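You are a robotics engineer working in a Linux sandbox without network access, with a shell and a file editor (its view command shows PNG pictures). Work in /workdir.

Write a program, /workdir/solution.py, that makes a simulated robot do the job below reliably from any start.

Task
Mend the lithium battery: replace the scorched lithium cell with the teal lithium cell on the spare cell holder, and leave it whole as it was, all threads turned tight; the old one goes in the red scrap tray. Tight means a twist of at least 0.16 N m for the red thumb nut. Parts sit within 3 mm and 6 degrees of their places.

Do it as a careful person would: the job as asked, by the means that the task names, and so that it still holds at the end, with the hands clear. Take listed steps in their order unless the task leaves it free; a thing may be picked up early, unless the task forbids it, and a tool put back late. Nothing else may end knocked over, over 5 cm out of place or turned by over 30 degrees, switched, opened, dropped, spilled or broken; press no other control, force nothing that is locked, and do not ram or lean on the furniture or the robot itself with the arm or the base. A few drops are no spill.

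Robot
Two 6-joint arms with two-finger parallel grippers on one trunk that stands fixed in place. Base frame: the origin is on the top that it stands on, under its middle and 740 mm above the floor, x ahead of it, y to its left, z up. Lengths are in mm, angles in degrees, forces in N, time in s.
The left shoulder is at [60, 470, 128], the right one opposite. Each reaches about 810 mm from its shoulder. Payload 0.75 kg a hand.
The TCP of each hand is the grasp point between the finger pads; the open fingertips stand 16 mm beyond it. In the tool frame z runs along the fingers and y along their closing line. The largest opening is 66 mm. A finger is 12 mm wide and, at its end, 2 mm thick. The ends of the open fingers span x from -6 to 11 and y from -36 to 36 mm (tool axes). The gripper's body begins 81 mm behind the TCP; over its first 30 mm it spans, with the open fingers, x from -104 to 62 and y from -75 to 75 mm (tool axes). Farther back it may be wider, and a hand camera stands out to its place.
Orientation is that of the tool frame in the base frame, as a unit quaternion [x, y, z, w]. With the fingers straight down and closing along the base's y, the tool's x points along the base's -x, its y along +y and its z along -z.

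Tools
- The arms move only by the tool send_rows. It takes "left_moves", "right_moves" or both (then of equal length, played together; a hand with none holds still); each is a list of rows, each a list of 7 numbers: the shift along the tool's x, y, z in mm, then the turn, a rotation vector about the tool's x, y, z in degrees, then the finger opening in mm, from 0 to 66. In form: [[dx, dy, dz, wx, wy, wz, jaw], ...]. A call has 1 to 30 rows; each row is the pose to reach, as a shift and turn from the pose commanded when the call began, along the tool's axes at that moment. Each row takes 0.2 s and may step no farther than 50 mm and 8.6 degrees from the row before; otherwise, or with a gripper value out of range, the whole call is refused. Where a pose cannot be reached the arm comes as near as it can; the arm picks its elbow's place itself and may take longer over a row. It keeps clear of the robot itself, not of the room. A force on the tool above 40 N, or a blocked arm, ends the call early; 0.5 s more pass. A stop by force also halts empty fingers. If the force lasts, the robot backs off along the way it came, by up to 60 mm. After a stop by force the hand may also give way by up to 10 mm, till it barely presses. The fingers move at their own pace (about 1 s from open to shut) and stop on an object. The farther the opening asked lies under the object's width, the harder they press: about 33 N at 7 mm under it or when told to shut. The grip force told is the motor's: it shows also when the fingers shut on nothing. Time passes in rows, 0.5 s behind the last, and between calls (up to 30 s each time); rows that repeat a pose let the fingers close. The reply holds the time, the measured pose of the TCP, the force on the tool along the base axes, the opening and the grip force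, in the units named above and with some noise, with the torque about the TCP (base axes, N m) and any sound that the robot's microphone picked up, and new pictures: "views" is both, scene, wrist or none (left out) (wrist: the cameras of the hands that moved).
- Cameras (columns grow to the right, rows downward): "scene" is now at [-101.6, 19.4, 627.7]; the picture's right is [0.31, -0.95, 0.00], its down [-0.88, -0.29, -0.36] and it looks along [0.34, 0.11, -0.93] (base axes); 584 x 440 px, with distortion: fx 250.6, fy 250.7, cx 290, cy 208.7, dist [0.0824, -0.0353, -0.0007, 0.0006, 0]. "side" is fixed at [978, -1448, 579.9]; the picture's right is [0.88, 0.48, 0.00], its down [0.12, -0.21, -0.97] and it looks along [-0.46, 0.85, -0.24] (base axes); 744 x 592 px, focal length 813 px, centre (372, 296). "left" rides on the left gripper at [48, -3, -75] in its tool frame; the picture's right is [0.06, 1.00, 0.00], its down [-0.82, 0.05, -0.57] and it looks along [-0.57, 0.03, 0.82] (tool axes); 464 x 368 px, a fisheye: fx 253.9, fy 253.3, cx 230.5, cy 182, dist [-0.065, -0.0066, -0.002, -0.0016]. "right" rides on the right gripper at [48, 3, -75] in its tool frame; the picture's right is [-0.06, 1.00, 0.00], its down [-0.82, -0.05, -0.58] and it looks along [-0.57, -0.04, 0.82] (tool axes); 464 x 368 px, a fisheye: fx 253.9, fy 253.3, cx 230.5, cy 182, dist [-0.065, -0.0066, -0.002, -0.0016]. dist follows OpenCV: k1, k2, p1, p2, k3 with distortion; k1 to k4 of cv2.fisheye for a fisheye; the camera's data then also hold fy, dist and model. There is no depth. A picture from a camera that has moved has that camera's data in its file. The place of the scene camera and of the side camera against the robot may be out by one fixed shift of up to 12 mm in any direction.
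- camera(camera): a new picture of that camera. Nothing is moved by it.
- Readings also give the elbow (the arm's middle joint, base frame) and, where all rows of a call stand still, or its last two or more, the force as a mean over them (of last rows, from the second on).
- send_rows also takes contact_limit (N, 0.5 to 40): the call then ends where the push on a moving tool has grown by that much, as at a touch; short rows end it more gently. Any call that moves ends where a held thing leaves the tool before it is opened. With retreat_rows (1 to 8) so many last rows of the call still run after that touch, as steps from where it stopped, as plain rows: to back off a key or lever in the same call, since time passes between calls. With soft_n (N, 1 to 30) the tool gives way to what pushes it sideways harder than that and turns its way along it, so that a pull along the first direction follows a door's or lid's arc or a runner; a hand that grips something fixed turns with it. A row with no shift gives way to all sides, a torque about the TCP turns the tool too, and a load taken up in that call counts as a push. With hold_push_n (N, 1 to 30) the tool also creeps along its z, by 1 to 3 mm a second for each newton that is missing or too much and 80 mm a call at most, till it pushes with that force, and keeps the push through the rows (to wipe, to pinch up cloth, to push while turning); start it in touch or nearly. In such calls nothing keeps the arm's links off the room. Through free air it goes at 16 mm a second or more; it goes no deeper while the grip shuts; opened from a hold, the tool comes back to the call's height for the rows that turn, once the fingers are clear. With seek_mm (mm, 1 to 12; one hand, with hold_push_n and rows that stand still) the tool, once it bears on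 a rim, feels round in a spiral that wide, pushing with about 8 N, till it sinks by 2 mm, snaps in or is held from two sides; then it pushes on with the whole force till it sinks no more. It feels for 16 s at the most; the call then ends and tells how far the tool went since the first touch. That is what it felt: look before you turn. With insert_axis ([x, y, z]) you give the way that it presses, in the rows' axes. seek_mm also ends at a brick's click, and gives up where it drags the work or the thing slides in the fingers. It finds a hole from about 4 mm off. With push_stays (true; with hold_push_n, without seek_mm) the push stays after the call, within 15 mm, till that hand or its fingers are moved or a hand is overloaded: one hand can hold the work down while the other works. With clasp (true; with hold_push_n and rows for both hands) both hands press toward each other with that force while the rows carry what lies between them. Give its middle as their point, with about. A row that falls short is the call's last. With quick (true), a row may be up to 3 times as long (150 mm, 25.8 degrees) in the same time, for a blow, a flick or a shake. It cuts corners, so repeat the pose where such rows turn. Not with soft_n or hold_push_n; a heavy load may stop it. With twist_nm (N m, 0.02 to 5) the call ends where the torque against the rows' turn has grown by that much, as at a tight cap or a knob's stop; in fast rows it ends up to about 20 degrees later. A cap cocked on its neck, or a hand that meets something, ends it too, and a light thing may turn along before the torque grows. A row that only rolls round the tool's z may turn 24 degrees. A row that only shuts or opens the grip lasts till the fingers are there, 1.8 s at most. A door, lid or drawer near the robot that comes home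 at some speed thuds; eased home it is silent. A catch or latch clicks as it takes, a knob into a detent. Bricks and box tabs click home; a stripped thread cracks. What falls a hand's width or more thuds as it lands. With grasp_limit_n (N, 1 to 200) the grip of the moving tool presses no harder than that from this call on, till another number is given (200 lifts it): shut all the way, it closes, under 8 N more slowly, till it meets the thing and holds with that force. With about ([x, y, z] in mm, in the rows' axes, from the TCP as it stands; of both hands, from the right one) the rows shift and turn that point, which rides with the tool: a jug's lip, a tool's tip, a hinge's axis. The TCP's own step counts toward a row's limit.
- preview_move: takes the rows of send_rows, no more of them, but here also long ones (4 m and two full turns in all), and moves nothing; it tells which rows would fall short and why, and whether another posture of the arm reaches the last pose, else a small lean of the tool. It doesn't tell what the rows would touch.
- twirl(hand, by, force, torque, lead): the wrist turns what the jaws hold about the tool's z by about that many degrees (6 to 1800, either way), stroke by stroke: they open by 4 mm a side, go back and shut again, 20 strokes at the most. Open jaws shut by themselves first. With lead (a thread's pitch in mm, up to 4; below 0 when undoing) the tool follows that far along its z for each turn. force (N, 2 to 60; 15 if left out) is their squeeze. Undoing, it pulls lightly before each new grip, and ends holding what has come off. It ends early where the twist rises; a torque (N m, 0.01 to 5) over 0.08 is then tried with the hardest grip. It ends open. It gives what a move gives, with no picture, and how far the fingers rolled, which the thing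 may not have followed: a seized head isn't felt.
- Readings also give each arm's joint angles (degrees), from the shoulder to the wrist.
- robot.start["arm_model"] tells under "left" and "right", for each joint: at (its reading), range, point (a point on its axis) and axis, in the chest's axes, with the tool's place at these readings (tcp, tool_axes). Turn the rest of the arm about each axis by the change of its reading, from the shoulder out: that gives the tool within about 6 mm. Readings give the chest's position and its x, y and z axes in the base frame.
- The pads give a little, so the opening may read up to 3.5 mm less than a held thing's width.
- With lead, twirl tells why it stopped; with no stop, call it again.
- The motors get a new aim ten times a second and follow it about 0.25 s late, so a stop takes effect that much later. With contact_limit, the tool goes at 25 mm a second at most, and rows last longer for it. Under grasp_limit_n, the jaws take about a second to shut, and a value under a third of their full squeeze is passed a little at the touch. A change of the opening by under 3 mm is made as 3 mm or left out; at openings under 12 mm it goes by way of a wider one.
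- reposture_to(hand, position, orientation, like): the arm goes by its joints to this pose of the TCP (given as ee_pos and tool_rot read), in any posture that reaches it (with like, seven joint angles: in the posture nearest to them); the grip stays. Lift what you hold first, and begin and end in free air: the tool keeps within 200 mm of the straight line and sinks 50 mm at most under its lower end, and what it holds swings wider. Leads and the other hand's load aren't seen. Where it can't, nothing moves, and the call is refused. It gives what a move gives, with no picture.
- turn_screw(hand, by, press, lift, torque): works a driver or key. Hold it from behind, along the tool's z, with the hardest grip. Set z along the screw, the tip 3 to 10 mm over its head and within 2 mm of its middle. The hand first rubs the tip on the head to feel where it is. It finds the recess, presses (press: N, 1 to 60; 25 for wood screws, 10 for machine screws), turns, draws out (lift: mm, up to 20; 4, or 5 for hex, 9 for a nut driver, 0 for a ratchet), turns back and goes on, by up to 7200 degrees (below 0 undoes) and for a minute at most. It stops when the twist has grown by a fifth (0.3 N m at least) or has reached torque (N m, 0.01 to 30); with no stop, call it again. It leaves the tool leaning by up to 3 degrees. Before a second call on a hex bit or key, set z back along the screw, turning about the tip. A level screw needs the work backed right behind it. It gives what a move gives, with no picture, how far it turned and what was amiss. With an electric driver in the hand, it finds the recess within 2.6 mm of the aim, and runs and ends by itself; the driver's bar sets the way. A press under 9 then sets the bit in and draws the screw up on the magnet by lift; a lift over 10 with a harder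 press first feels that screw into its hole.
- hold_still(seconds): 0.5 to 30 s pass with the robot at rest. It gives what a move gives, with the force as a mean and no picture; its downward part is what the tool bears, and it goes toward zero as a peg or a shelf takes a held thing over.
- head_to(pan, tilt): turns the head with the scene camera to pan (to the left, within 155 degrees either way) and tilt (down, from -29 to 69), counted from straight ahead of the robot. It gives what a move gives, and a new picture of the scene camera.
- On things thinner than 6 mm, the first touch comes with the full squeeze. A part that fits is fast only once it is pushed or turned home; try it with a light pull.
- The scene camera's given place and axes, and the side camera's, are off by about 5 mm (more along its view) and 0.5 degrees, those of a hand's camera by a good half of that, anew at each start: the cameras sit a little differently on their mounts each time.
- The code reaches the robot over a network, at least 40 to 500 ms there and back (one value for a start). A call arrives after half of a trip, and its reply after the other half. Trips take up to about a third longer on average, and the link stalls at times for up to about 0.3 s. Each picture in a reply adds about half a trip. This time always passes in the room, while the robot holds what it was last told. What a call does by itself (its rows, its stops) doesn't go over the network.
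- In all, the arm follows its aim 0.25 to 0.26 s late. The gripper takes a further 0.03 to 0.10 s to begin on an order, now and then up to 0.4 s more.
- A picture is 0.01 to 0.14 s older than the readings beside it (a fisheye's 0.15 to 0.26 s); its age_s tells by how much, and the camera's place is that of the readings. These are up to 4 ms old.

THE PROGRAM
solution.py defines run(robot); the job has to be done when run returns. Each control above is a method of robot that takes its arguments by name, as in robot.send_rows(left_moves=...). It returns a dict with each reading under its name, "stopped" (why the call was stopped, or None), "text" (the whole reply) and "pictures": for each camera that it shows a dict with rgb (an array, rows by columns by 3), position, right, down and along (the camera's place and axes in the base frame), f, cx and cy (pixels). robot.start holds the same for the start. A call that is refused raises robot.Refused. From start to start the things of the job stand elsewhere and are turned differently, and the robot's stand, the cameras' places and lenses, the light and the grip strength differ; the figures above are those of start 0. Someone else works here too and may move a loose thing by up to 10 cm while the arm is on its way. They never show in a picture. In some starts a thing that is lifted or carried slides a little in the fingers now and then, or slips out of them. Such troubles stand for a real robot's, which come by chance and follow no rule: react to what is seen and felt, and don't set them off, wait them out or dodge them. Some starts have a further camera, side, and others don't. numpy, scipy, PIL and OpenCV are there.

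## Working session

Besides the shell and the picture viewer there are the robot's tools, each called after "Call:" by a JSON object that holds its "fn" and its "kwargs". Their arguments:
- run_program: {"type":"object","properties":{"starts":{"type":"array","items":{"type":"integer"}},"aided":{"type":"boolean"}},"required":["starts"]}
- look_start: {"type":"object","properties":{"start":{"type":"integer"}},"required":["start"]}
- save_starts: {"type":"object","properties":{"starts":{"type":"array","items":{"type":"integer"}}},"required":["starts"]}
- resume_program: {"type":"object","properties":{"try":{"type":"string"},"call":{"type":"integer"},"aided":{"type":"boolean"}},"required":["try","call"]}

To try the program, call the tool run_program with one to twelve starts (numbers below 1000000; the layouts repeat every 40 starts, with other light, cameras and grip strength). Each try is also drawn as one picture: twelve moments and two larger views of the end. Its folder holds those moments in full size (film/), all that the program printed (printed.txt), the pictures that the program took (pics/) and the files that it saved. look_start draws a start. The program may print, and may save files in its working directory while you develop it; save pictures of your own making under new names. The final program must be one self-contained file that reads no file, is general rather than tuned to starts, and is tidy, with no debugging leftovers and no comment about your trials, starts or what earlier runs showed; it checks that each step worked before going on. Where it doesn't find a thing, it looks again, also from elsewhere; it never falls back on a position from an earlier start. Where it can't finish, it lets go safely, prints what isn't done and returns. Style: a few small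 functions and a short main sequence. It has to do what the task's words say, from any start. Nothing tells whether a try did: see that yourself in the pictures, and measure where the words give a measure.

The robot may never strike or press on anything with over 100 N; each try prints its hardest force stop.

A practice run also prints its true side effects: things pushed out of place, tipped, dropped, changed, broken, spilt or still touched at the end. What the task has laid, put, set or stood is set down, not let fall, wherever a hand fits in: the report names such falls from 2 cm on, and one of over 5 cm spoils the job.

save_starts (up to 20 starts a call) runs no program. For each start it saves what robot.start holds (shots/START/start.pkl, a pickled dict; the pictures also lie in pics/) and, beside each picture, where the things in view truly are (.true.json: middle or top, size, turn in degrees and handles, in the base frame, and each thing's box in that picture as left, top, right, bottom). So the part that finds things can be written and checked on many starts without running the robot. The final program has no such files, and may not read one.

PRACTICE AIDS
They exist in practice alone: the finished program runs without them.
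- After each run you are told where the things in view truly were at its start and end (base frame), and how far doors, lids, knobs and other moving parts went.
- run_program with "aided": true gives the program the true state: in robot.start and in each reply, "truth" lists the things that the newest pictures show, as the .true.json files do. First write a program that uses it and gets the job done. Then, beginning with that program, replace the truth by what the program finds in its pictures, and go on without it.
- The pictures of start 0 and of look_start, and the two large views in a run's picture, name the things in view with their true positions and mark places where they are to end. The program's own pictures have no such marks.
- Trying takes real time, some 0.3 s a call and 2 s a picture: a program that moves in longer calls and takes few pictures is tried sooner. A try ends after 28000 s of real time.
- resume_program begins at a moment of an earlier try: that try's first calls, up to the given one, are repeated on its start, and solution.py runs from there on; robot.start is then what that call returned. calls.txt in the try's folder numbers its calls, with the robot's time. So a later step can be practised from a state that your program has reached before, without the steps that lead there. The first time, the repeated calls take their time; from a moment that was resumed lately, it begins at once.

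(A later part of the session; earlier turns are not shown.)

```bash
cd /workdir && cat src/geo.py src/vis.py src/parts.py src/scene.py
```

```text
from contextlib import suppress

import cv2
import numpy as np
from scipy.optimize import least_squares
from scipy.spatial.transform import Rotation


# ---------------------------------------------------------------- poses (4 x 4, mm and degrees)

def pose(place=(0, 0, 0), turn=(0, 0, 0)):
    T = np.eye(4)
    T[:3, :3] = cv2.Rodrigues(np.radians(np.array(turn, float)))[0]
    T[:3, 3] = place
    return T


def flat(x=0, y=0, z=0, yaw=0):
    return pose((x, y, z), (0, 0, yaw))


def frame(place, axes):
    T = pose(place)
    T[:3, :3] = axes
    return T


def to_pose(v):
    return pose(v[:3], v[3:])


def to_vector(T):
    return np.r_[T[:3, 3], Rotation.from_matrix(T[:3, :3]).as_rotvec(degrees=True)]


def inv(T):
    return frame(-T[:3, :3].T @ T[:3, 3], T[:3, :3].T)


def apply(T, points):
    return np.asarray(points, float) @ T[:3, :3].T + T[:3, 3]


def gap(goal, T):
    """Shift and turn, along the base's axes, that take T to the goal."""
    return to_vector(frame(goal[:3, 3] - T[:3, 3], goal[:3, :3] @ T[:3, :3].T))


def yaw_of(T):
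    """The turn about the vertical, by the y axis, which stays level in all poses used here."""
    return np.degrees(np.arctan2(-T[0, 1], T[1, 1]))


def raised(T, height):
    return pose((0, 0, height)) @ T


def norm(v):
    return np.linalg.norm(v, axis=-1)


def unit(v):
    return v / (norm(v)[..., None] + 1e-9)


def grid(*ranges):
    return np.stack(np.meshgrid(*ranges, indexing='ij'), -1).reshape(-1, len(ranges))


def span(half, step):
    return np.arange(-round(half / step), round(half / step) + 1) * step


from geo import *
# ---------------------------------------------------------------- pictures and shapes

BENCH, GREY, DARK, BLACK = (135, 170, 125), (118, 116, 107), (58, 57, 52), (35, 30, 30)
RED, TEAL, BROWN, WHITE = (205, 60, 48), (45, 140, 122), (65, 45, 35), (225, 220, 210)
ORANGE, BLUE, BRASS, BEIGE = (230, 120, 35), (35, 65, 150), (200, 160, 70), (215, 205, 175)


def box(x, y, z0, z1, length, width, colour):
    return [0, x, y, (z0 + z1) / 2, length / 2, width / 2, (z1 - z0) / 2, *colour]


def rod(x, y, z0, z1, width, colour):
    return [1, *box(x, y, z0, z1, width, width, colour)[1:]]


def shifted(shape, place):
    return shape + np.r_[0, place, np.zeros(6)]


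def corners(shape):
    return (shape[:, None, 1:4] + shape[:, None, 4:7] * grid([-1, 1], [-1, 1], [-1, 1])).reshape(-1, 3)


def cast(shape, T, rays):
    """Distance and colour at which rays from the origin meet a shape placed at T."""
    eye, half = inv(T)[:3, 3] - shape[:, 1:4], shape[:, 4:7]
    d = (rays @ T[:3, :3])[:, None] + 1e-9
    near, far = (-eye - half * np.sign(d)) / d, (-eye + half * np.sign(d)) / d
    a, b = (d[..., :2] ** 2).sum(-1), (d[..., :2] * eye[:, :2]).sum(-1)
    square = b * b - a * ((eye[:, :2] ** 2).sum(-1) - half[:, 0] ** 2)
    root, is_rod = np.sqrt(abs(square)) * np.sign(square), shape[:, 0] > 0
    enter = np.where(is_rod, (-b - root) / a, near[..., :2].max(-1))
    leave = np.where(is_rod, (-b + root) / a, far[..., :2].min(-1))
    depth = np.maximum(enter, near[..., 2])
    depth[(depth > np.minimum(leave, far[..., 2])) | (depth < 0)] = 1e4
    hit = np.arange(len(rays)), depth.argmin(1)
    return depth[hit], shape[hit[1], 7:] * np.where(enter[hit] > near[..., 2][hit], .7, 1)[:, None]


def paint(bodies, rays):
    depth, colour = np.full(len(rays), 9e3), np.tile(np.array(BENCH, float), (len(rays), 1))
    for shape, T in bodies:
        d, c = cast(shape, T, rays)
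        colour[d < depth] = c[d < depth]
        depth = np.minimum(depth, d)
    return depth, colour


def outline(shape, eye):
    """Points on a shape's edges as seen from the eye, and the edges' directions."""
    rows = []
    for solid in shape:
        middle, half = solid[1:4], solid[4:7]
        levels = np.array([[0, 0, 1], [0, 0, -1]])[:2 if half[2] > .3 else 1]
        if solid[0]:
            angles = np.linspace(0, 2 * np.pi, max(12, int(4 * half[0])), endpoint=False)
            ring = np.c_[np.cos(angles), np.sin(angles), 0 * angles]
            rows += [np.c_[middle + (ring + z) * half, np.cross([0, 0, 1], ring)] for z in levels]
            x, y, _ = eye - middle
            angles = np.arctan2(y, x) + np.arccos(min(1, half[0] / np.hypot(x, y))) * np.array([1, -1])
            uprights, lines = np.c_[np.cos(angles), np.sin(angles), 0 * angles], []
        else:
            uprights = np.array([[1, 1, 0], [1, -1, 0], [-1, -1, 0], [-1, 1, 0]])
            lines = [(uprights[i] + z, uprights[i - 1] + z) for z in levels for i in range(4)]
        for a, b in lines + [(c - levels[0], c + levels[0]) for c in uprights]:
            count = int(norm((b - a) * half) / 2.5)
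            along = (np.arange(count)[:, None] + .5) / max(count, 1)
            rows.append(np.c_[middle + (a + along * (b - a)) * half, np.tile(unit(b - a), (count, 1))])
    return np.hsplit(np.vstack(rows), 2)


class View:
    """A picture with its lens; T is the camera's pose and mask the pixels that show the room."""

    def __init__(self, picture, T=None):
        self.rgb = picture['rgb']
        self.image = cv2.GaussianBlur(self.rgb.astype(np.float32), (0, 0), .7)
        self.fisheye, self.dist = picture.get('model') == 'fisheye', np.array(picture.get('dist', np.zeros(5)), float)
        self.K = np.array([[picture['f'], 0, picture['cx']], [0, picture.get('fy', picture['f']), picture['cy']], [0, 0, 1]])
        given = frame(picture['position'], np.c_[picture['right'], picture['down'], picture['along']])
        self.T = given if T is None else T
        self.mask = np.zeros(self.rgb.shape[:2], np.uint8)
        cv2.circle(self.mask, (int(picture['cx']), int(picture['cy'])), 245 if self.fisheye else 999, 1, -1)
        self.mask[:3] = self.mask[-3:] = self.mask[:, :3] = self.mask[:, -3:] = 0

    def pixels(self, points):
        """Where points in the camera's frame appear."""
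        k, r = self.dist, norm(points[..., :2]) + 1e-9
        if self.fisheye:
            t = np.arctan2(r, points[..., 2])
            bent = t * np.polyval([*k[::-1], 1], t * t)
        else:
            t = np.minimum(r / np.maximum(points[..., 2], 1e-3), 1.7)
            bent = t * np.polyval([k[4], k[1], k[0], 1], t * t)
        return points[..., :2] * (bent / r)[..., None] * np.diag(self.K)[:2] + self.K[:2, 2]

    def rays(self, pixels):
        undistort = cv2.fisheye.undistortPoints if self.fisheye else cv2.undistortPoints
        xy = undistort(np.array(pixels, float).reshape(-1, 1, 2), self.K, self.dist)[:, 0]
        return unit(np.c_[xy, np.ones(len(xy))])

    def sample(self, pixels, image=None):
        spots = pixels.reshape(len(pixels), -1, 2).astype(np.float32)
        values = cv2.remap(self.image if image is None else image, spots, None, cv2.INTER_CUBIC, borderMode=cv2.BORDER_REPLICATE)
        return values.reshape(*pixels.shape[:-1], -1)

    def shows(self, pixels):
        column, row = np.clip(np.round(pixels).astype(int), 0, np.array(self.mask.shape[::-1]) - 1).T
        return self.mask[row, column] > 0

    def across(self, T, points, directions):
        """Pixels of edge points and the edges' normals in the picture."""
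        pixels = self.pixels(apply(T, points))
        along = unit(self.pixels(apply(T, points + .1 * directions)) - pixels)
        return pixels, along[:, ::-1] * [-1, 1]

    def edges(self, shape, T, others=()):
        """The visible edge points of a shape at T (camera frame), with the change of colour due across each."""
        points, directions = outline(shape, inv(T)[:3, 3])
        pixels, normals = self.across(T, points, directions)
        seen, bodies = apply(T, points), [(shape, T), *others]
        keep = self.shows(pixels) & (seen[:, 2] > 10)
        keep[keep] = paint(bodies, unit(seen[keep]))[0] > norm(seen[keep]) - .5
        change = np.zeros_like(points)
        if keep.any():
            sides = [paint(bodies, self.rays((pixels + side * normals)[keep]))[1] for side in (1, -1)]
            change[keep] = sides[0] - sides[1]
        change -= .5 * change.mean(1, keepdims=True)
        keep = norm(change) > 15
        return points[keep], directions[keep], unit(change[keep])

    def snap(self, pixels, normals, change, reach):
        """The nearby pixels at which the colour changes as it should, and how clearly (0 to 1)."""
        steps = np.arange(-reach - 1, reach + 1.1, .5)
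        profile = (self.sample(pixels[:, None] + normals[:, None] * steps[:, None]) * change[:, None]).sum(-1)
        slope = profile[:, 2:] - profile[:, :-2]
        a, b, c, steps = slope[:, :-2], slope[:, 1:-1], slope[:, 2:], steps[2:-2]
        peaks = b * (b >= a) * (b >= c)
        best = np.arange(len(b)), (peaks * np.exp(-.5 * (steps / reach) ** 2)).argmax(1)
        shift = steps[best[1]] + .25 * np.clip((a - c)[best] / np.minimum((a - 2 * b + c)[best], -1e-6), -2, 2)
        return pixels + shift[:, None] * normals, np.clip((peaks[best] - 3) / 10, 0, 1)

    def search(self, edges, poses, blur):
        """The pose among many whose edges match the picture best."""
        points, directions, change = (a[::len(a) // 150 + 1] for a in edges)
        step = self.across(poses[len(poses) // 2], points, directions)[1] * blur * 1.6
        image, scores = cv2.GaussianBlur(self.image, (0, 0), blur), []
        for some in np.array_split(poses, len(poses) // 2000 + 1):
            pixels = self.pixels(points @ some[:, :3, :3].transpose(0, 2, 1) + some[:, None, :3, 3])
            match = ((self.sample(pixels + step, image) - self.sample(pixels - step, image)) * change).sum(-1)
            scores.append(np.tanh(np.maximum(match, -10) / 40).mean(1))
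        return poses[np.concatenate(scores).argmax()]

    def refine(self, edges_at, prior, slack, T, reaches):
        """Pulls the pose T onto the edges in the picture; gives it, the share of edges met and their weight."""
        v, hold = to_vector(inv(prior) @ T), 1 / np.square(slack)
        for reach in reaches:
            points, directions, change = edges_at(prior @ to_pose(v))
            if len(points) < 12:
                return T, 0, np.diag(hold)
            pixels, normals = self.across(prior @ to_pose(v), points, directions)
            found, clear = self.snap(pixels, normals, change, reach)

            def miss(v):
                return ((self.pixels(apply(prior @ to_pose(v), points)) - found) * normals).sum(1)

            for _ in range(4):
                r = miss(v)
                J = np.stack([miss(v + .01 * e) - r for e in np.eye(6)], 1) / .01
                weighted = J.T * clear / (4 + (8 * r / reach) ** 2)
                v = v - np.linalg.solve(weighted @ J + np.diag(hold), weighted @ r + hold * v)
        self.last = points, prior @ to_pose(v), clear * (abs(miss(v)) < 1)  #DEV
        return prior @ to_pose(v), np.mean(clear * (abs(miss(v)) < 1)), weighted @ J

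    def fit(self, shape, guess, pivot, reach, turn, slack, others=()):
        """Match and pose of a shape that lies within reach and turn of the guess, along the pivot's axes."""
        to_camera, inside = inv(self.T), inv(pivot) @ guess
        others = [(s, to_camera @ T) for s, T in others]

        def edges_at(T):
            points, directions, change = self.edges(shape, T @ inside, others)
            return apply(inside, points), directions @ inside[:3, :3].T, change

        T = prior = to_camera @ pivot
        for blur in (3, 1.2):
            edges, step = edges_at(T), 1.6 * blur * norm(prior[:3, 3]) / self.K[0, 0]
            if len(edges[0]) < 12:
                return 0, guess
            swing = min(turn, np.degrees(step / abs(edges[0][:, :2]).max())) or 1
            moves = grid(span(reach, step), span(reach, step), [0], span(turn, swing))
            T = self.search(edges, T @ np.array([flat(*move) for move in moves]), blur)
            reach, turn = min(reach, 1.5 * step), min(turn, 1.5 * swing)
        T, match, self.weight = self.refine(edges_at, prior, slack, T, (5, 3, 2, 1.5))
        return match, self.T @ T @ inside

    def settle(self, shape, guess, reach, turn, others=()):
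        """Match and pose of a shape that rests level, about as high as guessed."""
        points = apply(guess, corners(shape))
        pivot = flat(*points.mean(0)[:2], points[:, 2].max(), yaw_of(guess))
        match, T = self.fit(shape, guess, pivot, reach, turn, [9 + reach, 9 + reach, 2, .7, .7, .1 + turn], others)
        move = inv(pivot) @ T @ inv(guess) @ pivot
        return match, pivot @ flat(*move[:3, 3], yaw_of(move)) @ inv(pivot) @ guess

from vis import *
SOCKETS = (-31.5, -10.5, 10.5, 31.5)
BASE = np.array([box(0, 0, 0, 24, 170.6, 71.1, DARK)])
CELL = np.array([rod(0, 0, 0, 65, 18.4, TEAL), rod(0, 0, 65, 65.1, 14.9, WHITE)])
SCORCHED = np.array([rod(0, 0, 0, 65, 18.4, BROWN), CELL[1]])
SPACER = np.array([box(0, 0, 0, 13, 139.8, 30.3, ORANGE)] + [rod(x, 0, 13, 13.1, 11.55, GREY) for x in SOCKETS])
BOARD = np.array([box(0, 0, 4, 6.5, 139.8, 27.3, BLUE), box(0, 0, 6.5, 18, 31.9, 18, BEIGE)]
                 + [box(x, y, 6.5, 6.8, 5.6, 5.6, BLACK) for x in (34, -34) for y in (6, -6)]
                 + [box(x, 0, 6.5, 6.7, 24, 2.1, BRASS) for x in (32.2, -32.2)])
HOOD = np.array([box(0, 0, 0, 36, 152.4, 40.7, GREY)] + [box(7 * i, 0, 36, 36.2, 2, 24, BLACK) for i in range(-5, 6)])
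NUT = np.array([rod(0, 0, 5.6, 12.9, 23.2, RED), rod(0, 0, 12.9, 13, 5.2, BLACK)])
TRAY = np.array([box(0, 0, 0, 28, 130, 100, RED)])


from parts import *
# ---------------------------------------------------------------- the bench from above

MESH, MAST = 4, 45
MAP = grid(np.arange(-260, 561, MESH), np.arange(-560, 561, MESH)).reshape(206, -1, 2)


def tint(rgb):
    r, g, b = np.moveaxis(np.log(np.maximum(rgb, 0) + 8.), -1, 0)
    return np.stack([r - g, b - g, (r + g + b) / 20], -1)


def likeness(view, colour):
    """How like the colour each pixel is (0 to 1), with the bench as the reference for white."""
    green = -tint(view.image)[..., :2].max(-1)
    low, high = np.percentile(green[view.mask > 0], [75, 95])
    balanced = view.image * BENCH / np.median(view.image[(green > low) & (green < high)], 0)
    scale = norm(tint(colour) - tint(GREY if colour == BENCH else BENCH))
    return np.float32(view.mask * np.clip(1.7 - 2 * norm(tint(balanced) - tint(colour)) / scale, 0, 1))


def from_above(view, image, height):
    points = apply(inv(view.T), np.dstack([MAP, np.full(MAP.shape[:2], height)]))
    return np.clip(view.sample(view.pixels(points), image)[..., 0], 0, 1) * (points[..., 2] > 0)


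def marks(shape, rest, ring):
    """Groups of points, each with the colour that shows there when the shape rests on the bench."""
    groups = {}
    for index, solid in enumerate(shape):
        points = solid[1:4] + solid[4:7] * grid(*(np.linspace(-1, 1, int(h / 12) + 2) * (1 - 5 / max(h, 7)) for h in solid[4:7]))
        above = shape[index + 1:]
        hidden = (abs(points[:, None, :2] - above[:, 1:3]) < above[:, 4:6] + 3).all(-1) & (above[:, 6] > 1)
        if solid[6] > 1:
            groups.setdefault(tuple(solid[7:]), []).extend(apply(rest, points[~hidden.any(1)]))
    half = abs(apply(rest, corners(shape))).max(0)[:2] + ring
    around = np.array([(x, y) for x, y in grid(span(1, .5), span(1, .5)) if max(abs(x), abs(y)) == 1]) * half
    return [(colour, np.array(points)) for colour, points in groups.items() if points] + [(BENCH, np.c_[around, 0 * around[:, 0]])]


def find(view, shape, rest, ring, allowed=1):
    """Score (0 to 1) and likeliest pose of a shape that rests on the bench, by its colours."""
    groups, layers = marks(shape, rest, ring), {}
    for colour, points in groups:
        like = likeness(view, colour)
        layers.update({(colour, z): from_above(view, like, z) for z in set(points[:, 2].round())})
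    best = 0, rest
    for yaw in range(0, 180, 10):
        score = allowed
        for colour, points in groups:
            cells = np.round(apply(flat(yaw=yaw), points)[:, :2] / MESH).astype(int)
            share = np.mean([np.roll(layers[colour, z], -cell, (0, 1)) for cell, z in zip(cells, points[:, 2].round())], 0)
            score = score * share ** (1 / len(groups))
        score = cv2.GaussianBlur(score, (0, 0), .8)
        if score.max() > best[0]:
            best = score.max(), flat(*MAP.reshape(-1, 2)[score.argmax()], 0, yaw) @ rest
    return best


def distance(mask):
    """How far each cell of the map lies inside the mask; below 0 outside it."""
    inside, outside = (cv2.distanceTransform(np.uint8(m), cv2.DIST_L2, 5) for m in (mask, ~mask))
    return MESH * (inside - outside)


def covered(points):
    """The cells of the map under the hull of the points."""
    cells = np.int32((points[:, :2] - MAP[0, 0]) / MESH + .5)[:, ::-1].copy()
    return cv2.fillConvexPoly(np.zeros(MAP.shape[:2], np.uint8), cv2.convexHull(cells), 1)


class Bench:
    """The free room over the bench; whatever is not known is taken to rise steeply from its outline."""

    def __init__(self, view, bodies):
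        bare = np.uint8(cv2.medianBlur(from_above(view, likeness(view, BENCH), 0), 3) > .8)
        known, eye = np.zeros(bare.shape), view.T[:3, 3]
        for points in [apply(T, corners(solid[None])) for shape, T in bodies for solid in shape]:
            bare |= cv2.dilate(covered(eye + (points - eye) * eye[2] / (eye[2] - points[:, 2:])), np.ones((5, 5)))
            known = np.maximum(known, covered(points) * points[:, 2].max())
        height = np.maximum(known, 2 * distance(cv2.morphologyEx(bare, cv2.MORPH_OPEN, np.ones((7, 7))) == 0))
        height[norm(MAP) < MAST] = 999
        self.space = np.stack([distance(height <= z) for z in range(0, 300, 5)], -1)

    def room(self, points):
        """How far the nearest of the points is, sideways, from anything that reaches its height."""
        cells = np.clip((points - [*MAP[0, 0], 5]) / [MESH, MESH, 5] + .5, 0, np.array(self.space.shape) - 1)
        return self.space[tuple(np.moveaxis(cells.astype(int), -1, 0))].min(-1)
```

```bash
cd /workdir && cat src/rec.py mkres.py mk.py show.py lg.py; cat showtruth.py; python3 showtruth.py | head -50
```

```text
import pickle as _pickle, traceback as _tb, base64 as _b64
np.set_printoptions(precision=1, suppress=True, linewidth=200)
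class Recorder:
    def __init__(s, robot):
        s.r, s.start, s.Refused, s.log, s.notes = robot, robot.start, robot.Refused, [], []
        s.log.append(('start', {}, s.lean(robot.start))); s.tag = ''; s.last = robot.start; s.true = robot.start.get('truth', []); s.base = SAVED['call'] if SAVED else 0
    def lean(s, rep):
        rep = dict(rep)
        rep['pictures'] = {k: {a: (cv2.imencode('.png', b)[1] if a == 'rgb' else b) for a, b in p.items()} for k, p in rep.get('pictures', {}).items()}
        return rep
    def brief(s, name, near=None):
        L = [t for t in s.true if name in t['name'] and 'centre' in t]
        if not L: return ''
        t = min(L, key=lambda t: 0 if near is None else norm(np.array(t['centre'][:2]) - near[:2, 3]))
        return '%s %s y%s t%s' % (t['centre'][:2], t['foot_top_z'][0], t.get('yaw'), t.get('tilt'))
    def nut(s, T):
        N = [t for t in s.true if 'nut' in t['name']]; B = [t for t in s.true if 'base' in t['name']]
        if not N or not B: return ''
        n = min(N, key=lambda t: norm(np.array(t['centre'][:2]) - T[:2, 3])); b = B[0]
        return 'z%d rel %d tilt %d base %s %d' % (n['foot_top_z'][0], (b['yaw'] - n['yaw'] + 180) % 360 - 180, n['tilt'], b['centre'][:2], b['yaw'])
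    def __getattr__(s, name):
        def call(**k):
            rep = getattr(s.r, name)(**k)
            s.log.append((name, k, s.lean(rep))); s.last = rep
            if rep.get('pictures') and 'truth' in rep: s.true = rep['truth']
            for l in rep['text'].split('\n'):
                if 'sound' in l or 'heard' in l or 'microphone' in l: print('   SOUND', l)
            return rep
        return call
def _freeze(x, parts):
    if isinstance(x, Part):
        if x not in parts: parts.append(x)
        return ('#part', parts.index(x))
    if isinstance(x, list): return [_freeze(y, parts) for y in x]
    return x
def _thaw(x, parts):
    if isinstance(x, tuple) and len(x) == 2 and isinstance(x[0], str) and x[0] == '#part': return parts[x[1]]
    if isinstance(x, list): return [_thaw(y, parts) for y in x]
    return x
def state(job, index, name):
    parts = []
    d = dict(call=REC.base + len(REC.log) - 1, index=index, job={k: _freeze(v, parts) for k, v in job.__dict__.items() if k not in ('robot', 'arms', 'scene', 'bench')},
             arms=[{k: _freeze(v, parts) for k, v in a.__dict__.items() if k not in ('robot', 'reply')} for a in job.arms])
    d['parts'] = [p.__dict__ for p in parts]
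    if hasattr(job, 'bench'): d['space'] = np.clip(job.bench.space, -120, 120).astype(np.int8)
    REC.notes.append(('state', len(REC.log) - 1, _pickle.dumps(d)))
    print('== %d %s call %d t=%.0f' % (index, name, d['call'], REC.last['time']))
def restore(robot, job):
    if not SAVED: return job, 0
    parts = [Part.__new__(Part) for _ in SAVED['parts']]
    for p, d in zip(parts, SAVED['parts']): p.__dict__.update(d)
    job.__dict__.update({k: _thaw(v, parts) for k, v in SAVED['job'].items()})
    for a, d in zip(job.arms, SAVED['arms']): a.__dict__.update({k: _thaw(v, parts) for k, v in d.items()})
    if 'space' in SAVED: job.bench = Bench.__new__(Bench); job.bench.space = SAVED['space'].astype(np.float32)
    return job, SAVED['index']
import builtins as _bi
def print(*a, **k):
    with open('debug.txt', 'a') as f: _bi.print(*a, **k, file=f)
    if a and str(a[0]).startswith(('Trouble:', 'Not done', 'The battery is', 'CRASH')): _bi.print(*a)
_run = run
def run(robot):
    global REC
    REC = Recorder(robot)
    try:
        _run(REC)
    except BaseException:
        print('CRASH', _tb.format_exc()[-700:])
    finally:
        _pickle.dump((REC.log, REC.notes), open('log.pkl', 'wb'))
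import sys,base64,zlib,os
from lg import *
if len(sys.argv)>1:
    n,s,index=map(int,sys.argv[1:4])
    log,notes=load(n,s)
    d=[d for d in (pickle.loads(x[2]) for x in notes if x[0]=='state') if d['index']==index][0]
    open('src/saved.py','w').write('import pickle as _p, base64 as _b, zlib as _z\nSAVED=_p.loads(_z.decompress(_b.b64decode(%r)))\n'%base64.b64encode(zlib.compress(pickle.dumps(d),9)).decode())
    print('resume',os.path.basename(rundir(n,s)),'call',d['call'])
else: open('src/saved.py','w').write('SAVED=None\n')
os.system('python3 mk.py geo vis parts scene arm job saved %s rec; python3 -m py_compile solution.py; wc -c solution.py'%os.environ.get('X',''))
import sys,re
args=[a for a in sys.argv[1:] if a!='-final']; out=''
for f in args:
    s=open('/workdir/src/'+f+'.py').read()
    out+=re.sub(r'(?m)^from \w+ import \*\n','',s)
if '-final' in sys.argv: out=''.join(l for l in out.splitlines(True) if '#DEV' not in l).rstrip()+'\n'
open('/workdir/solution.py','w').write(out)
import sys
from lg import *
from vis import *
from parts import *
n,s=int(sys.argv[1]),int(sys.argv[2]); tags=sys.argv[3].split(','); sel=eval('np.s_[%s]'%sys.argv[4]) if len(sys.argv)>4 else np.s_[:]
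cols=int(sys.argv[5]) if len(sys.argv)>5 else 4; sc=float(sys.argv[6]) if len(sys.argv)>6 else 1
log,notes=load(n,s); V=[v for v in views(n,None,s) if any(v.tag.startswith(t) for t in tags)][sel]; ims=[]
for v in V:
    for x in notes:
        if x[1]==v.i and x[0]=='fit': v.settle(x[2],x[4],0,0,x[7])
        if x[1]==v.i and x[0]=='hold': v.fit(x[2],x[4],v.tool,0,0,[1]*6,x[5])
    ims.append(dots(v,2))
import os
if os.path.exists('v/m.png'): os.remove('v/m.png')
mont(ims,'v/m.png',cols,sc/2,['%d %s'%(v.i,v.tag) for v in V])
import sys,pickle,glob; sys.path[:0]=['/workdir/src','/workdir']
import numpy as np, cv2
np.set_printoptions(precision=2, suppress=True, linewidth=200)
def rundir(n,s=None):
    return sorted(glob.glob('/workdir/runs/%03d_start%s'%(n,'*' if s is None else s)))[0]
def load(n,s=None): return pickle.load(open(rundir(n,s)+'/log.pkl','rb'))
def pic(log,i,cam):
    p=dict(log[i][2]['pictures'][cam]); p['rgb']=cv2.imdecode(p['rgb'],1); return p
from mont import mont
def views(n,tag=None,s=None):
    from vis import View
    log,notes=load(n,s); out=[]
    for x in notes:
        if x[0]=='view' and (tag is None or x[3].startswith(tag)):
            v=View(pic(log,x[1],x[2]),x[4]); v.tag,v.tool,v.mount,v.mask,v.i,v.rep,v.side=x[3],x[5],x[6],x[7],x[1],log[x[1]][2],x[2]; out.append(v)
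    return out
def bgr(v,mask=False):
    im=v.rgb[:,:,::-1].copy()
    if mask:
        c,_=cv2.findContours(v.mask,cv2.RETR_LIST,cv2.CHAIN_APPROX_NONE); cv2.drawContours(im,c,-1,(255,255,0),1)
    return im
def dots(v,s=2):
    from geo import apply
    img=cv2.resize(bgr(v),None,fx=s,fy=s,interpolation=cv2.INTER_CUBIC)
    if hasattr(v,'last'):
        P,T,w=v.last
        for u,k in zip(v.pixels(apply(T,P)),w): cv2.circle(img,tuple(np.round(((u+.5)*s-.5)*16).astype(int)),14,(0,255,255) if k>.5 else (255,0,255),-1,cv2.LINE_AA,4)
    return img
import json,pickle,numpy as np
names=set()
for s in range(40):
    st=pickle.load(open(f'shots/{s}/start.pkl','rb'))
    T={}
    for c in st['pictures']:
        for o in json.load(open(f'shots/{s}/pics/000_{c}.true.json'))['things']:
            p=o.get('centre',o.get('top'))
            T[(o['name'],tuple(p) if p else None)]=o
            names.add((o['name'],tuple(o.get('size',[]))))
    def f(n,cond=lambda o:True):
        return [(k[1][:2],o.get('yaw')) for k,o in T.items() if k[0]==n and k[1] and cond(o)]
    b=f('battery base')[0]; sc=f('scorched lithium cell')
    u=np.array([np.cos(np.radians(b[1])),np.sin(np.radians(b[1]))])
    print(s,'side' in st['pictures'],'bat',b,'sc',[round((np.array(x[0])-b[0])@u) for x in sc],'spare',f('teal lithium cell',lambda o:o['foot_top_z'][0]!=8 ),[o['foot_top_z'] for k,o in T.items() if k[0]=='teal lithium cell' and o['foot_top_z'][0]!=8],'hold',f('spare cell holder'),'tray',f('red scrap tray')[0],'leaf',f('battery leaflet'),'sh',st['arm_model']['left']['point'][0],st['arm_model']['right']['point'][0])
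for n in sorted(names): print(n)
0 True bat ((139.0, 150.0), 68.0) sc [11] spare [((-43.0, 235.0), 146.0)] [[0.0, 65.0]] hold [] tray ((8.0, -198.0), 88.0) leaf [] sh [60.0, 470.0, -48.0] [60.0, -470.0, -48.0]
1 True bat ((266.0, -79.0), -112.0) sc [9] spare [((233.0, -273.0), 140.0)] [[0.0, 65.0]] hold [((293.0, -240.0), -96.0)] tray ((241.0, 162.0), -81.0) leaf [((459.0, -59.0), -88.0)] sh [60.0, 470.0, -48.0] [60.0, -470.0, -48.0]
2 True bat ((164.0, 17.0), -137.0) sc [11] spare [((230.0, -263.0), -94.0)] [[4.0, 69.0]] hold [((230.0, -263.0), -94.0)] tray ((194.0, 197.0), -93.0) leaf [((393.0, -133.0), -93.0)] sh [60.0, 470.0, -48.0] [60.0, -470.0, -48.0]
3 True bat ((188.0, -25.0), -49.0) sc [11] spare [((243.0, -268.0), -115.0)] [[0.0, 65.0]] hold [((268.0, -192.0), -97.0)] tray ((261.0, 230.0), -80.0) leaf [((433.0, -78.0), -97.0)] sh [60.0, 470.0, -48.0] [60.0, -470.0, -48.0]
4 True bat ((236.0, -119.0), -124.0) sc [11] spare [((188.0, -240.0), -177.0)] [[0.0, 65.0]] hold [((229.0, -309.0), -97.0)] tray ((196.0, 200.0), -85.0) leaf [((463.0, -55.0), -89.0)] sh [60.0, 470.0, -48.0] [60.0, -470.0, -48.0]
5 True bat ((270.0, 138.0), -74.0) sc [10] spare [((337.0, -74.0), -15.0)] [[0.0, 65.0]] hold [((280.0, -140.0), -106.0)] tray ((249.0, 348.0), -78.0) leaf [((490.0, 42.0), -94.0)] sh [60.0, 470.0, -48.0] [60.0, -470.0, -48.0]
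6 True bat ((201.0, 75.0), -65.0) sc [10] spare [((218.0, -169.0), 142.0)] [[0.0, 65.0]] hold [] tray ((210.0, 366.0), -94.0) leaf [((411.0, 28.0), -87.0)] sh [60.0, 470.0, -48.0] [60.0, -470.0, -48.0]
7 True bat ((184.0, 53.0), -125.0) sc [11] spare [((252.0, -259.0), -100.0)] [[4.0, 69.0]] hold [((252.0, -259.0), -100.0)] tray ((240.0, 270.0), -90.0) leaf [((432.0, 8.0), -85.0)] sh [60.0, 470.0, -48.0] [60.0, -470.0, -48.0]
8 True bat ((229.0, 29.0), -49.0) sc [11] spare [((162.0, -230.0), -143.0)] [[0.0, 65.0]] hold [((225.0, -256.0), -115.0)] tray ((195.0, 208.0), -92.0) leaf [((453.0, -51.0), -89.0)] sh [60.0, 470.0, -48.0] [60.0, -470.0, -48.0]
9 True bat ((257.0, 90.0), -43.0) sc [11] spare [((211.0, -175.0), 108.0)] [[0.0, 65.0]] hold [((264.0, -125.0), -92.0)] tray ((271.0, 272.0), -88.0) leaf [] sh [60.0, 470.0, -48.0] [60.0, -470.0, -48.0]
10 True bat ((240.0, -50.0), -57.0) sc [11] spare [((223.0, -314.0), 178.0)] [[0.0, 18.0]] hold [((220.0, -241.0), -91.0)] tray ((191.0, 199.0), -109.0) leaf [((445.0, -133.0), -93.0)] sh [60.0, 470.0, -48.0] [60.0, -470.0, -48.0]
11 True bat ((177.0, 66.0), -143.0) sc [11] spare [((207.0, -78.0), 175.0)] [[0.0, 65.0]] hold [((259.0, -151.0), -86.0)] tray ((274.0, 335.0), -104.0) leaf [] sh [60.0, 470.0, -48.0] [60.0, -470.0, -48.0]
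12 True bat ((140.0, 20.0), 111.0) sc [11] spare [((-29.0, 221.0), 78.0)] [[4.0, 69.0]] hold [] tray ((8.0, -194.0), 102.0) leaf [] sh [60.0, 470.0, -48.0] [60.0, -470.0, -48.0]
13 True bat ((149.0, 75.0), -128.0) sc [11] spare [((252.0, -136.0), -83.0)] [[0.0, 65.0]] hold [((270.0, -214.0), -76.0)] tray ((251.0, 279.0), -112.0) leaf [((484.0, 20.0), -99.0)] sh [60.0, 470.0, -48.0] [60.0, -470.0, -48.0]
14 True bat ((64.0, -180.0), -142.0) sc [11] spare [((205.0, -316.0), -94.0)] [[4.0, 69.0]] hold [((205.0, -316.0), -94.0)] tray ((190.0, 220.0), -90.0) leaf [((397.0, -80.0), -103.0)] sh [60.0, 470.0, -48.0] [60.0, -470.0, -48.0]
15 True bat ((170.0, 43.0), -111.0) sc [10] spare [((221.0, -124.0), -146.0)] [[0.0, 65.0]] hold [((203.0, -192.0), -95.0)] tray ((193.0, 309.0), -90.0) leaf [((380.0, 45.0), -94.0)] sh [60.0, 470.0, -48.0] [60.0, -470.0, -48.0]
16 True bat ((192.0, 38.0), -41.0) sc [11] spare [((286.0, -207.0), -107.0)] [[4.0, 69.0]] hold [((286.0, -207.0), -107.0)] tray ((263.0, 237.0), -78.0) leaf [((505.0, -60.0), -87.0)] sh [60.0, 470.0, -48.0] [60.0, -470.0, -48.0]
17 True bat ((194.0, -17.0), -111.0) sc [11] spare [((165.0, -270.0), -71.0)] [[-3.0, 21.0]] hold [((232.0, -283.0), -87.0)] tray ((194.0, 170.0), -105.0) leaf [((425.0, -171.0), -88.0)] sh [60.0, 470.0, -48.0] [60.0, -470.0, -48.0]
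18 True bat ((229.0, 8.0), -94.0) sc [10] spare [((165.0, -230.0), -152.0)] [[0.0, 65.0]] hold [((235.0, -267.0), -79.0)] tray ((200.0, 204.0), -91.0) leaf [((436.0, -106.0), -88.0)] sh [60.0, 470.0, -48.0] [60.0, -470.0, -48.0]
19 True bat ((131.0, 55.0), -91.0) sc [11] spare [((216.0, -260.0), 153.0)] [[0.0, 65.0]] hold [((214.0, -197.0), -93.0)] tray ((201.0, 264.0), -86.0) leaf [] sh [60.0, 470.0, -48.0] [60.0, -470.0, -48.0]
20 True bat ((144.0, -8.0), -117.0) sc [10] spare [((224.0, -352.0), 21.0)] [[-3.0, 21.0]] hold [((207.0, -279.0), -94.0)] tray ((200.0, 179.0), -76.0) leaf [((361.0, -172.0), -86.0)] sh [60.0, 470.0, -48.0] [60.0, -470.0, -48.0]
21 True bat ((145.0, 4.0), -97.0) sc [11] spare [((289.0, -201.0), -75.0)] [[0.0, 65.0]] hold [((261.0, -240.0), -73.0)] tray ((248.0, 213.0), -100.0) leaf [((437.0, -65.0), -92.0)] sh [60.0, 470.0, -48.0] [60.0, -470.0, -48.0]
22 True bat ((262.0, 71.0), -74.0) sc [10] spare [((271.0, -123.0), -78.0)] [[4.0, 69.0]] hold [((271.0, -123.0), -78.0)] tray ((273.0, 291.0), -97.0) leaf [((440.0, -16.0), -91.0)] sh [60.0, 470.0, -48.0] [60.0, -470.0, -48.0]
23 True bat ((126.0, 151.0), 63.0) sc [11] spare [((-40.0, 300.0), -14.0)] [[0.0, 65.0]] hold [] tray ((0.0, -163.0), 124.0) leaf [] sh [60.0, 470.0, -48.0] [60.0, -470.0, -48.0]
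24 True bat ((135.0, -34.0), 104.0) sc [10] spare [((-43.0, 237.0), -120.0)] [[0.0, 65.0]] hold [] tray ((0.0, -165.0), 82.0) leaf [] sh [60.0, 470.0, -48.0] [60.0, -470.0, -48.0]
25 True bat ((192.0, -96.0), -41.0) sc [11] spare [((206.0, -249.0), -85.0)] [[4.0, 69.0]] hold [((206.0, -249.0), -85.0)] tray ((224.0, 193.0), -84.0) leaf [((419.0, -77.0), -87.0)] sh [60.0, 470.0, -48.0] [60.0, -470.0, -48.0]
26 True bat ((293.0, -73.0), -125.0) sc [10] spare [((268.0, -245.0), -88.0)] [[4.0, 69.0]] hold [((268.0, -245.0), -88.0)] tray ((277.0, 186.0), -94.0) leaf [((499.0, -144.0), -88.0)] sh [60.0, 470.0, -48.0] [60.0, -470.0, -48.0]
27 True bat ((159.0, 13.0), -118.0) sc [10] spare [((202.0, -209.0), -94.0)] [[4.0, 69.0]] hold [((202.0, -209.0), -94.0)] tray ((195.0, 320.0), -89.0) leaf [((357.0, -77.0), -92.0)] sh [60.0, 470.0, -48.0] [60.0, -470.0, -48.0]
28 True bat ((159.0, -72.0), -31.0) sc [11] spare [((208.0, -249.0), 144.0)] [[0.0, 65.0]] hold [((250.0, -220.0), -90.0)] tray ((265.0, 213.0), -96.0) leaf [((413.0, -95.0), -84.0)] sh [60.0, 470.0, -48.0] [60.0, -470.0, -48.0]
29 True bat ((125.0, 47.0), -111.0) sc [10] spare [((287.0, -243.0), -109.0)] [[4.0, 69.0]] hold [((287.0, -243.0), -109.0)] tray ((242.0, 297.0), -88.0) leaf [] sh [60.0, 470.0, -48.0] [60.0, -470.0, -48.0]
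30 True bat ((133.0, 182.0), 45.0) sc [11] spare [((-3.0, 256.0), 91.0)] [[4.0, 69.0]] hold [] tray ((8.0, -267.0), 84.0) leaf [] sh [60.0, 470.0, -48.0] [60.0, -470.0, -48.0]
31 True bat ((154.0, 49.0), -34.0) sc [11] spare [((261.0, -171.0), 118.0)] [[0.0, 65.0]] hold [((282.0, -255.0), -82.0)] tray ((241.0, 231.0), -77.0) leaf [((454.0, 10.0), -91.0)] sh [60.0, 470.0, -48.0] [60.0, -470.0, -48.0]
32 True bat ((187.0, -12.0), -113.0) sc [11] spare [((213.0, -193.0), -79.0)] [[4.0, 69.0]] hold [((213.0, -193.0), -79.0)] tray ((201.0, 320.0), -89.0) leaf [((371.0, 13.0), -89.0)] sh [60.0, 470.0, -48.0] [60.0, -470.0, -48.0]
33 True bat ((181.0, 62.0), -146.0) sc [10] spare [((271.0, -170.0), -136.0)] [[0.0, 65.0]] hold [((283.0, -237.0), -82.0)] tray ((261.0, 232.0), -103.0) leaf [((473.0, 14.0), -93.0)] sh [60.0, 470.0, -48.0] [60.0, -470.0, -48.0]
34 True bat ((204.0, 27.0), -124.0) sc [10] spare [((163.0, -270.0), 41.0)] [[0.0, 65.0]] hold [((238.0, -248.0), -72.0)] tray ((194.0, 254.0), -93.0) leaf [((458.0, -58.0), -90.0)] sh [60.0, 470.0, -48.0] [60.0, -470.0, -48.0]
35 True bat ((255.0, -25.0), -92.0) sc [11] spare [((283.0, -173.0), -148.0)] [[0.0, 65.0]] hold [((254.0, -244.0), -121.0)] tray ((276.0, 221.0), -87.0) leaf [((469.0, -114.0), -99.0)] sh [60.0, 470.0, -48.0] [60.0, -470.0, -48.0]
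36 True bat ((200.0, -38.0), -69.0) sc [11] spare [((212.0, -288.0), 92.0)] [[0.0, 65.0]] hold [((261.0, -262.0), -92.0)] tray ((251.0, 167.0), -86.0) leaf [((460.0, -123.0), -84.0)] sh [60.0, 470.0, -48.0] [60.0, -470.0, -48.0]
37 True bat ((188.0, 37.0), -55.0) sc [11] spare [((242.0, -129.0), 93.0)] [[0.0, 65.0]] hold [((222.0, -192.0), -75.0)] tray ((213.0, 289.0), -78.0) leaf [((404.0, 63.0), -86.0)] sh [60.0, 470.0, -48.0] [60.0, -470.0, -48.0]
38 True bat ((142.0, -76.0), -105.0) sc [10] spare [((269.0, -265.0), 154.0)] [[0.0, 65.0]] hold [((256.0, -216.0), -101.0)] tray ((242.0, 250.0), -85.0) leaf [((416.0, -32.0), -91.0)] sh [60.0, 470.0, -48.0] [60.0, -470.0, -48.0]
39 True bat ((180.0, 34.0), -129.0) sc [10] spare [((163.0, -241.0), 26.0)] [[0.0, 65.0]] hold [((227.0, -295.0), -87.0)] tray ((196.0, 219.0), -95.0) leaf [((447.0, -81.0), -93.0)] sh [60.0, 470.0, -48.0] [60.0, -470.0, -48.0]
('battery base', (174.0, 74.0, 104.0))
('battery leaflet', (420.0, 193.0, 265.0))
('grey battery hood', (154.0, 42.0, 36.0))
('red scrap tray', (124.0, 94.0))
('red scrap tray', (130.0, 100.0, 28.0))
('red thumb nut', (24.0, 24.0, 13.0))
('scorched lithium cell', (18.0, 18.0, 65.0))
('spare cell holder', (64.0, 52.0, 22.0))
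('teal lithium cell', (18.0, 18.0, 65.0))
('yellow polishing cloth', ())
```

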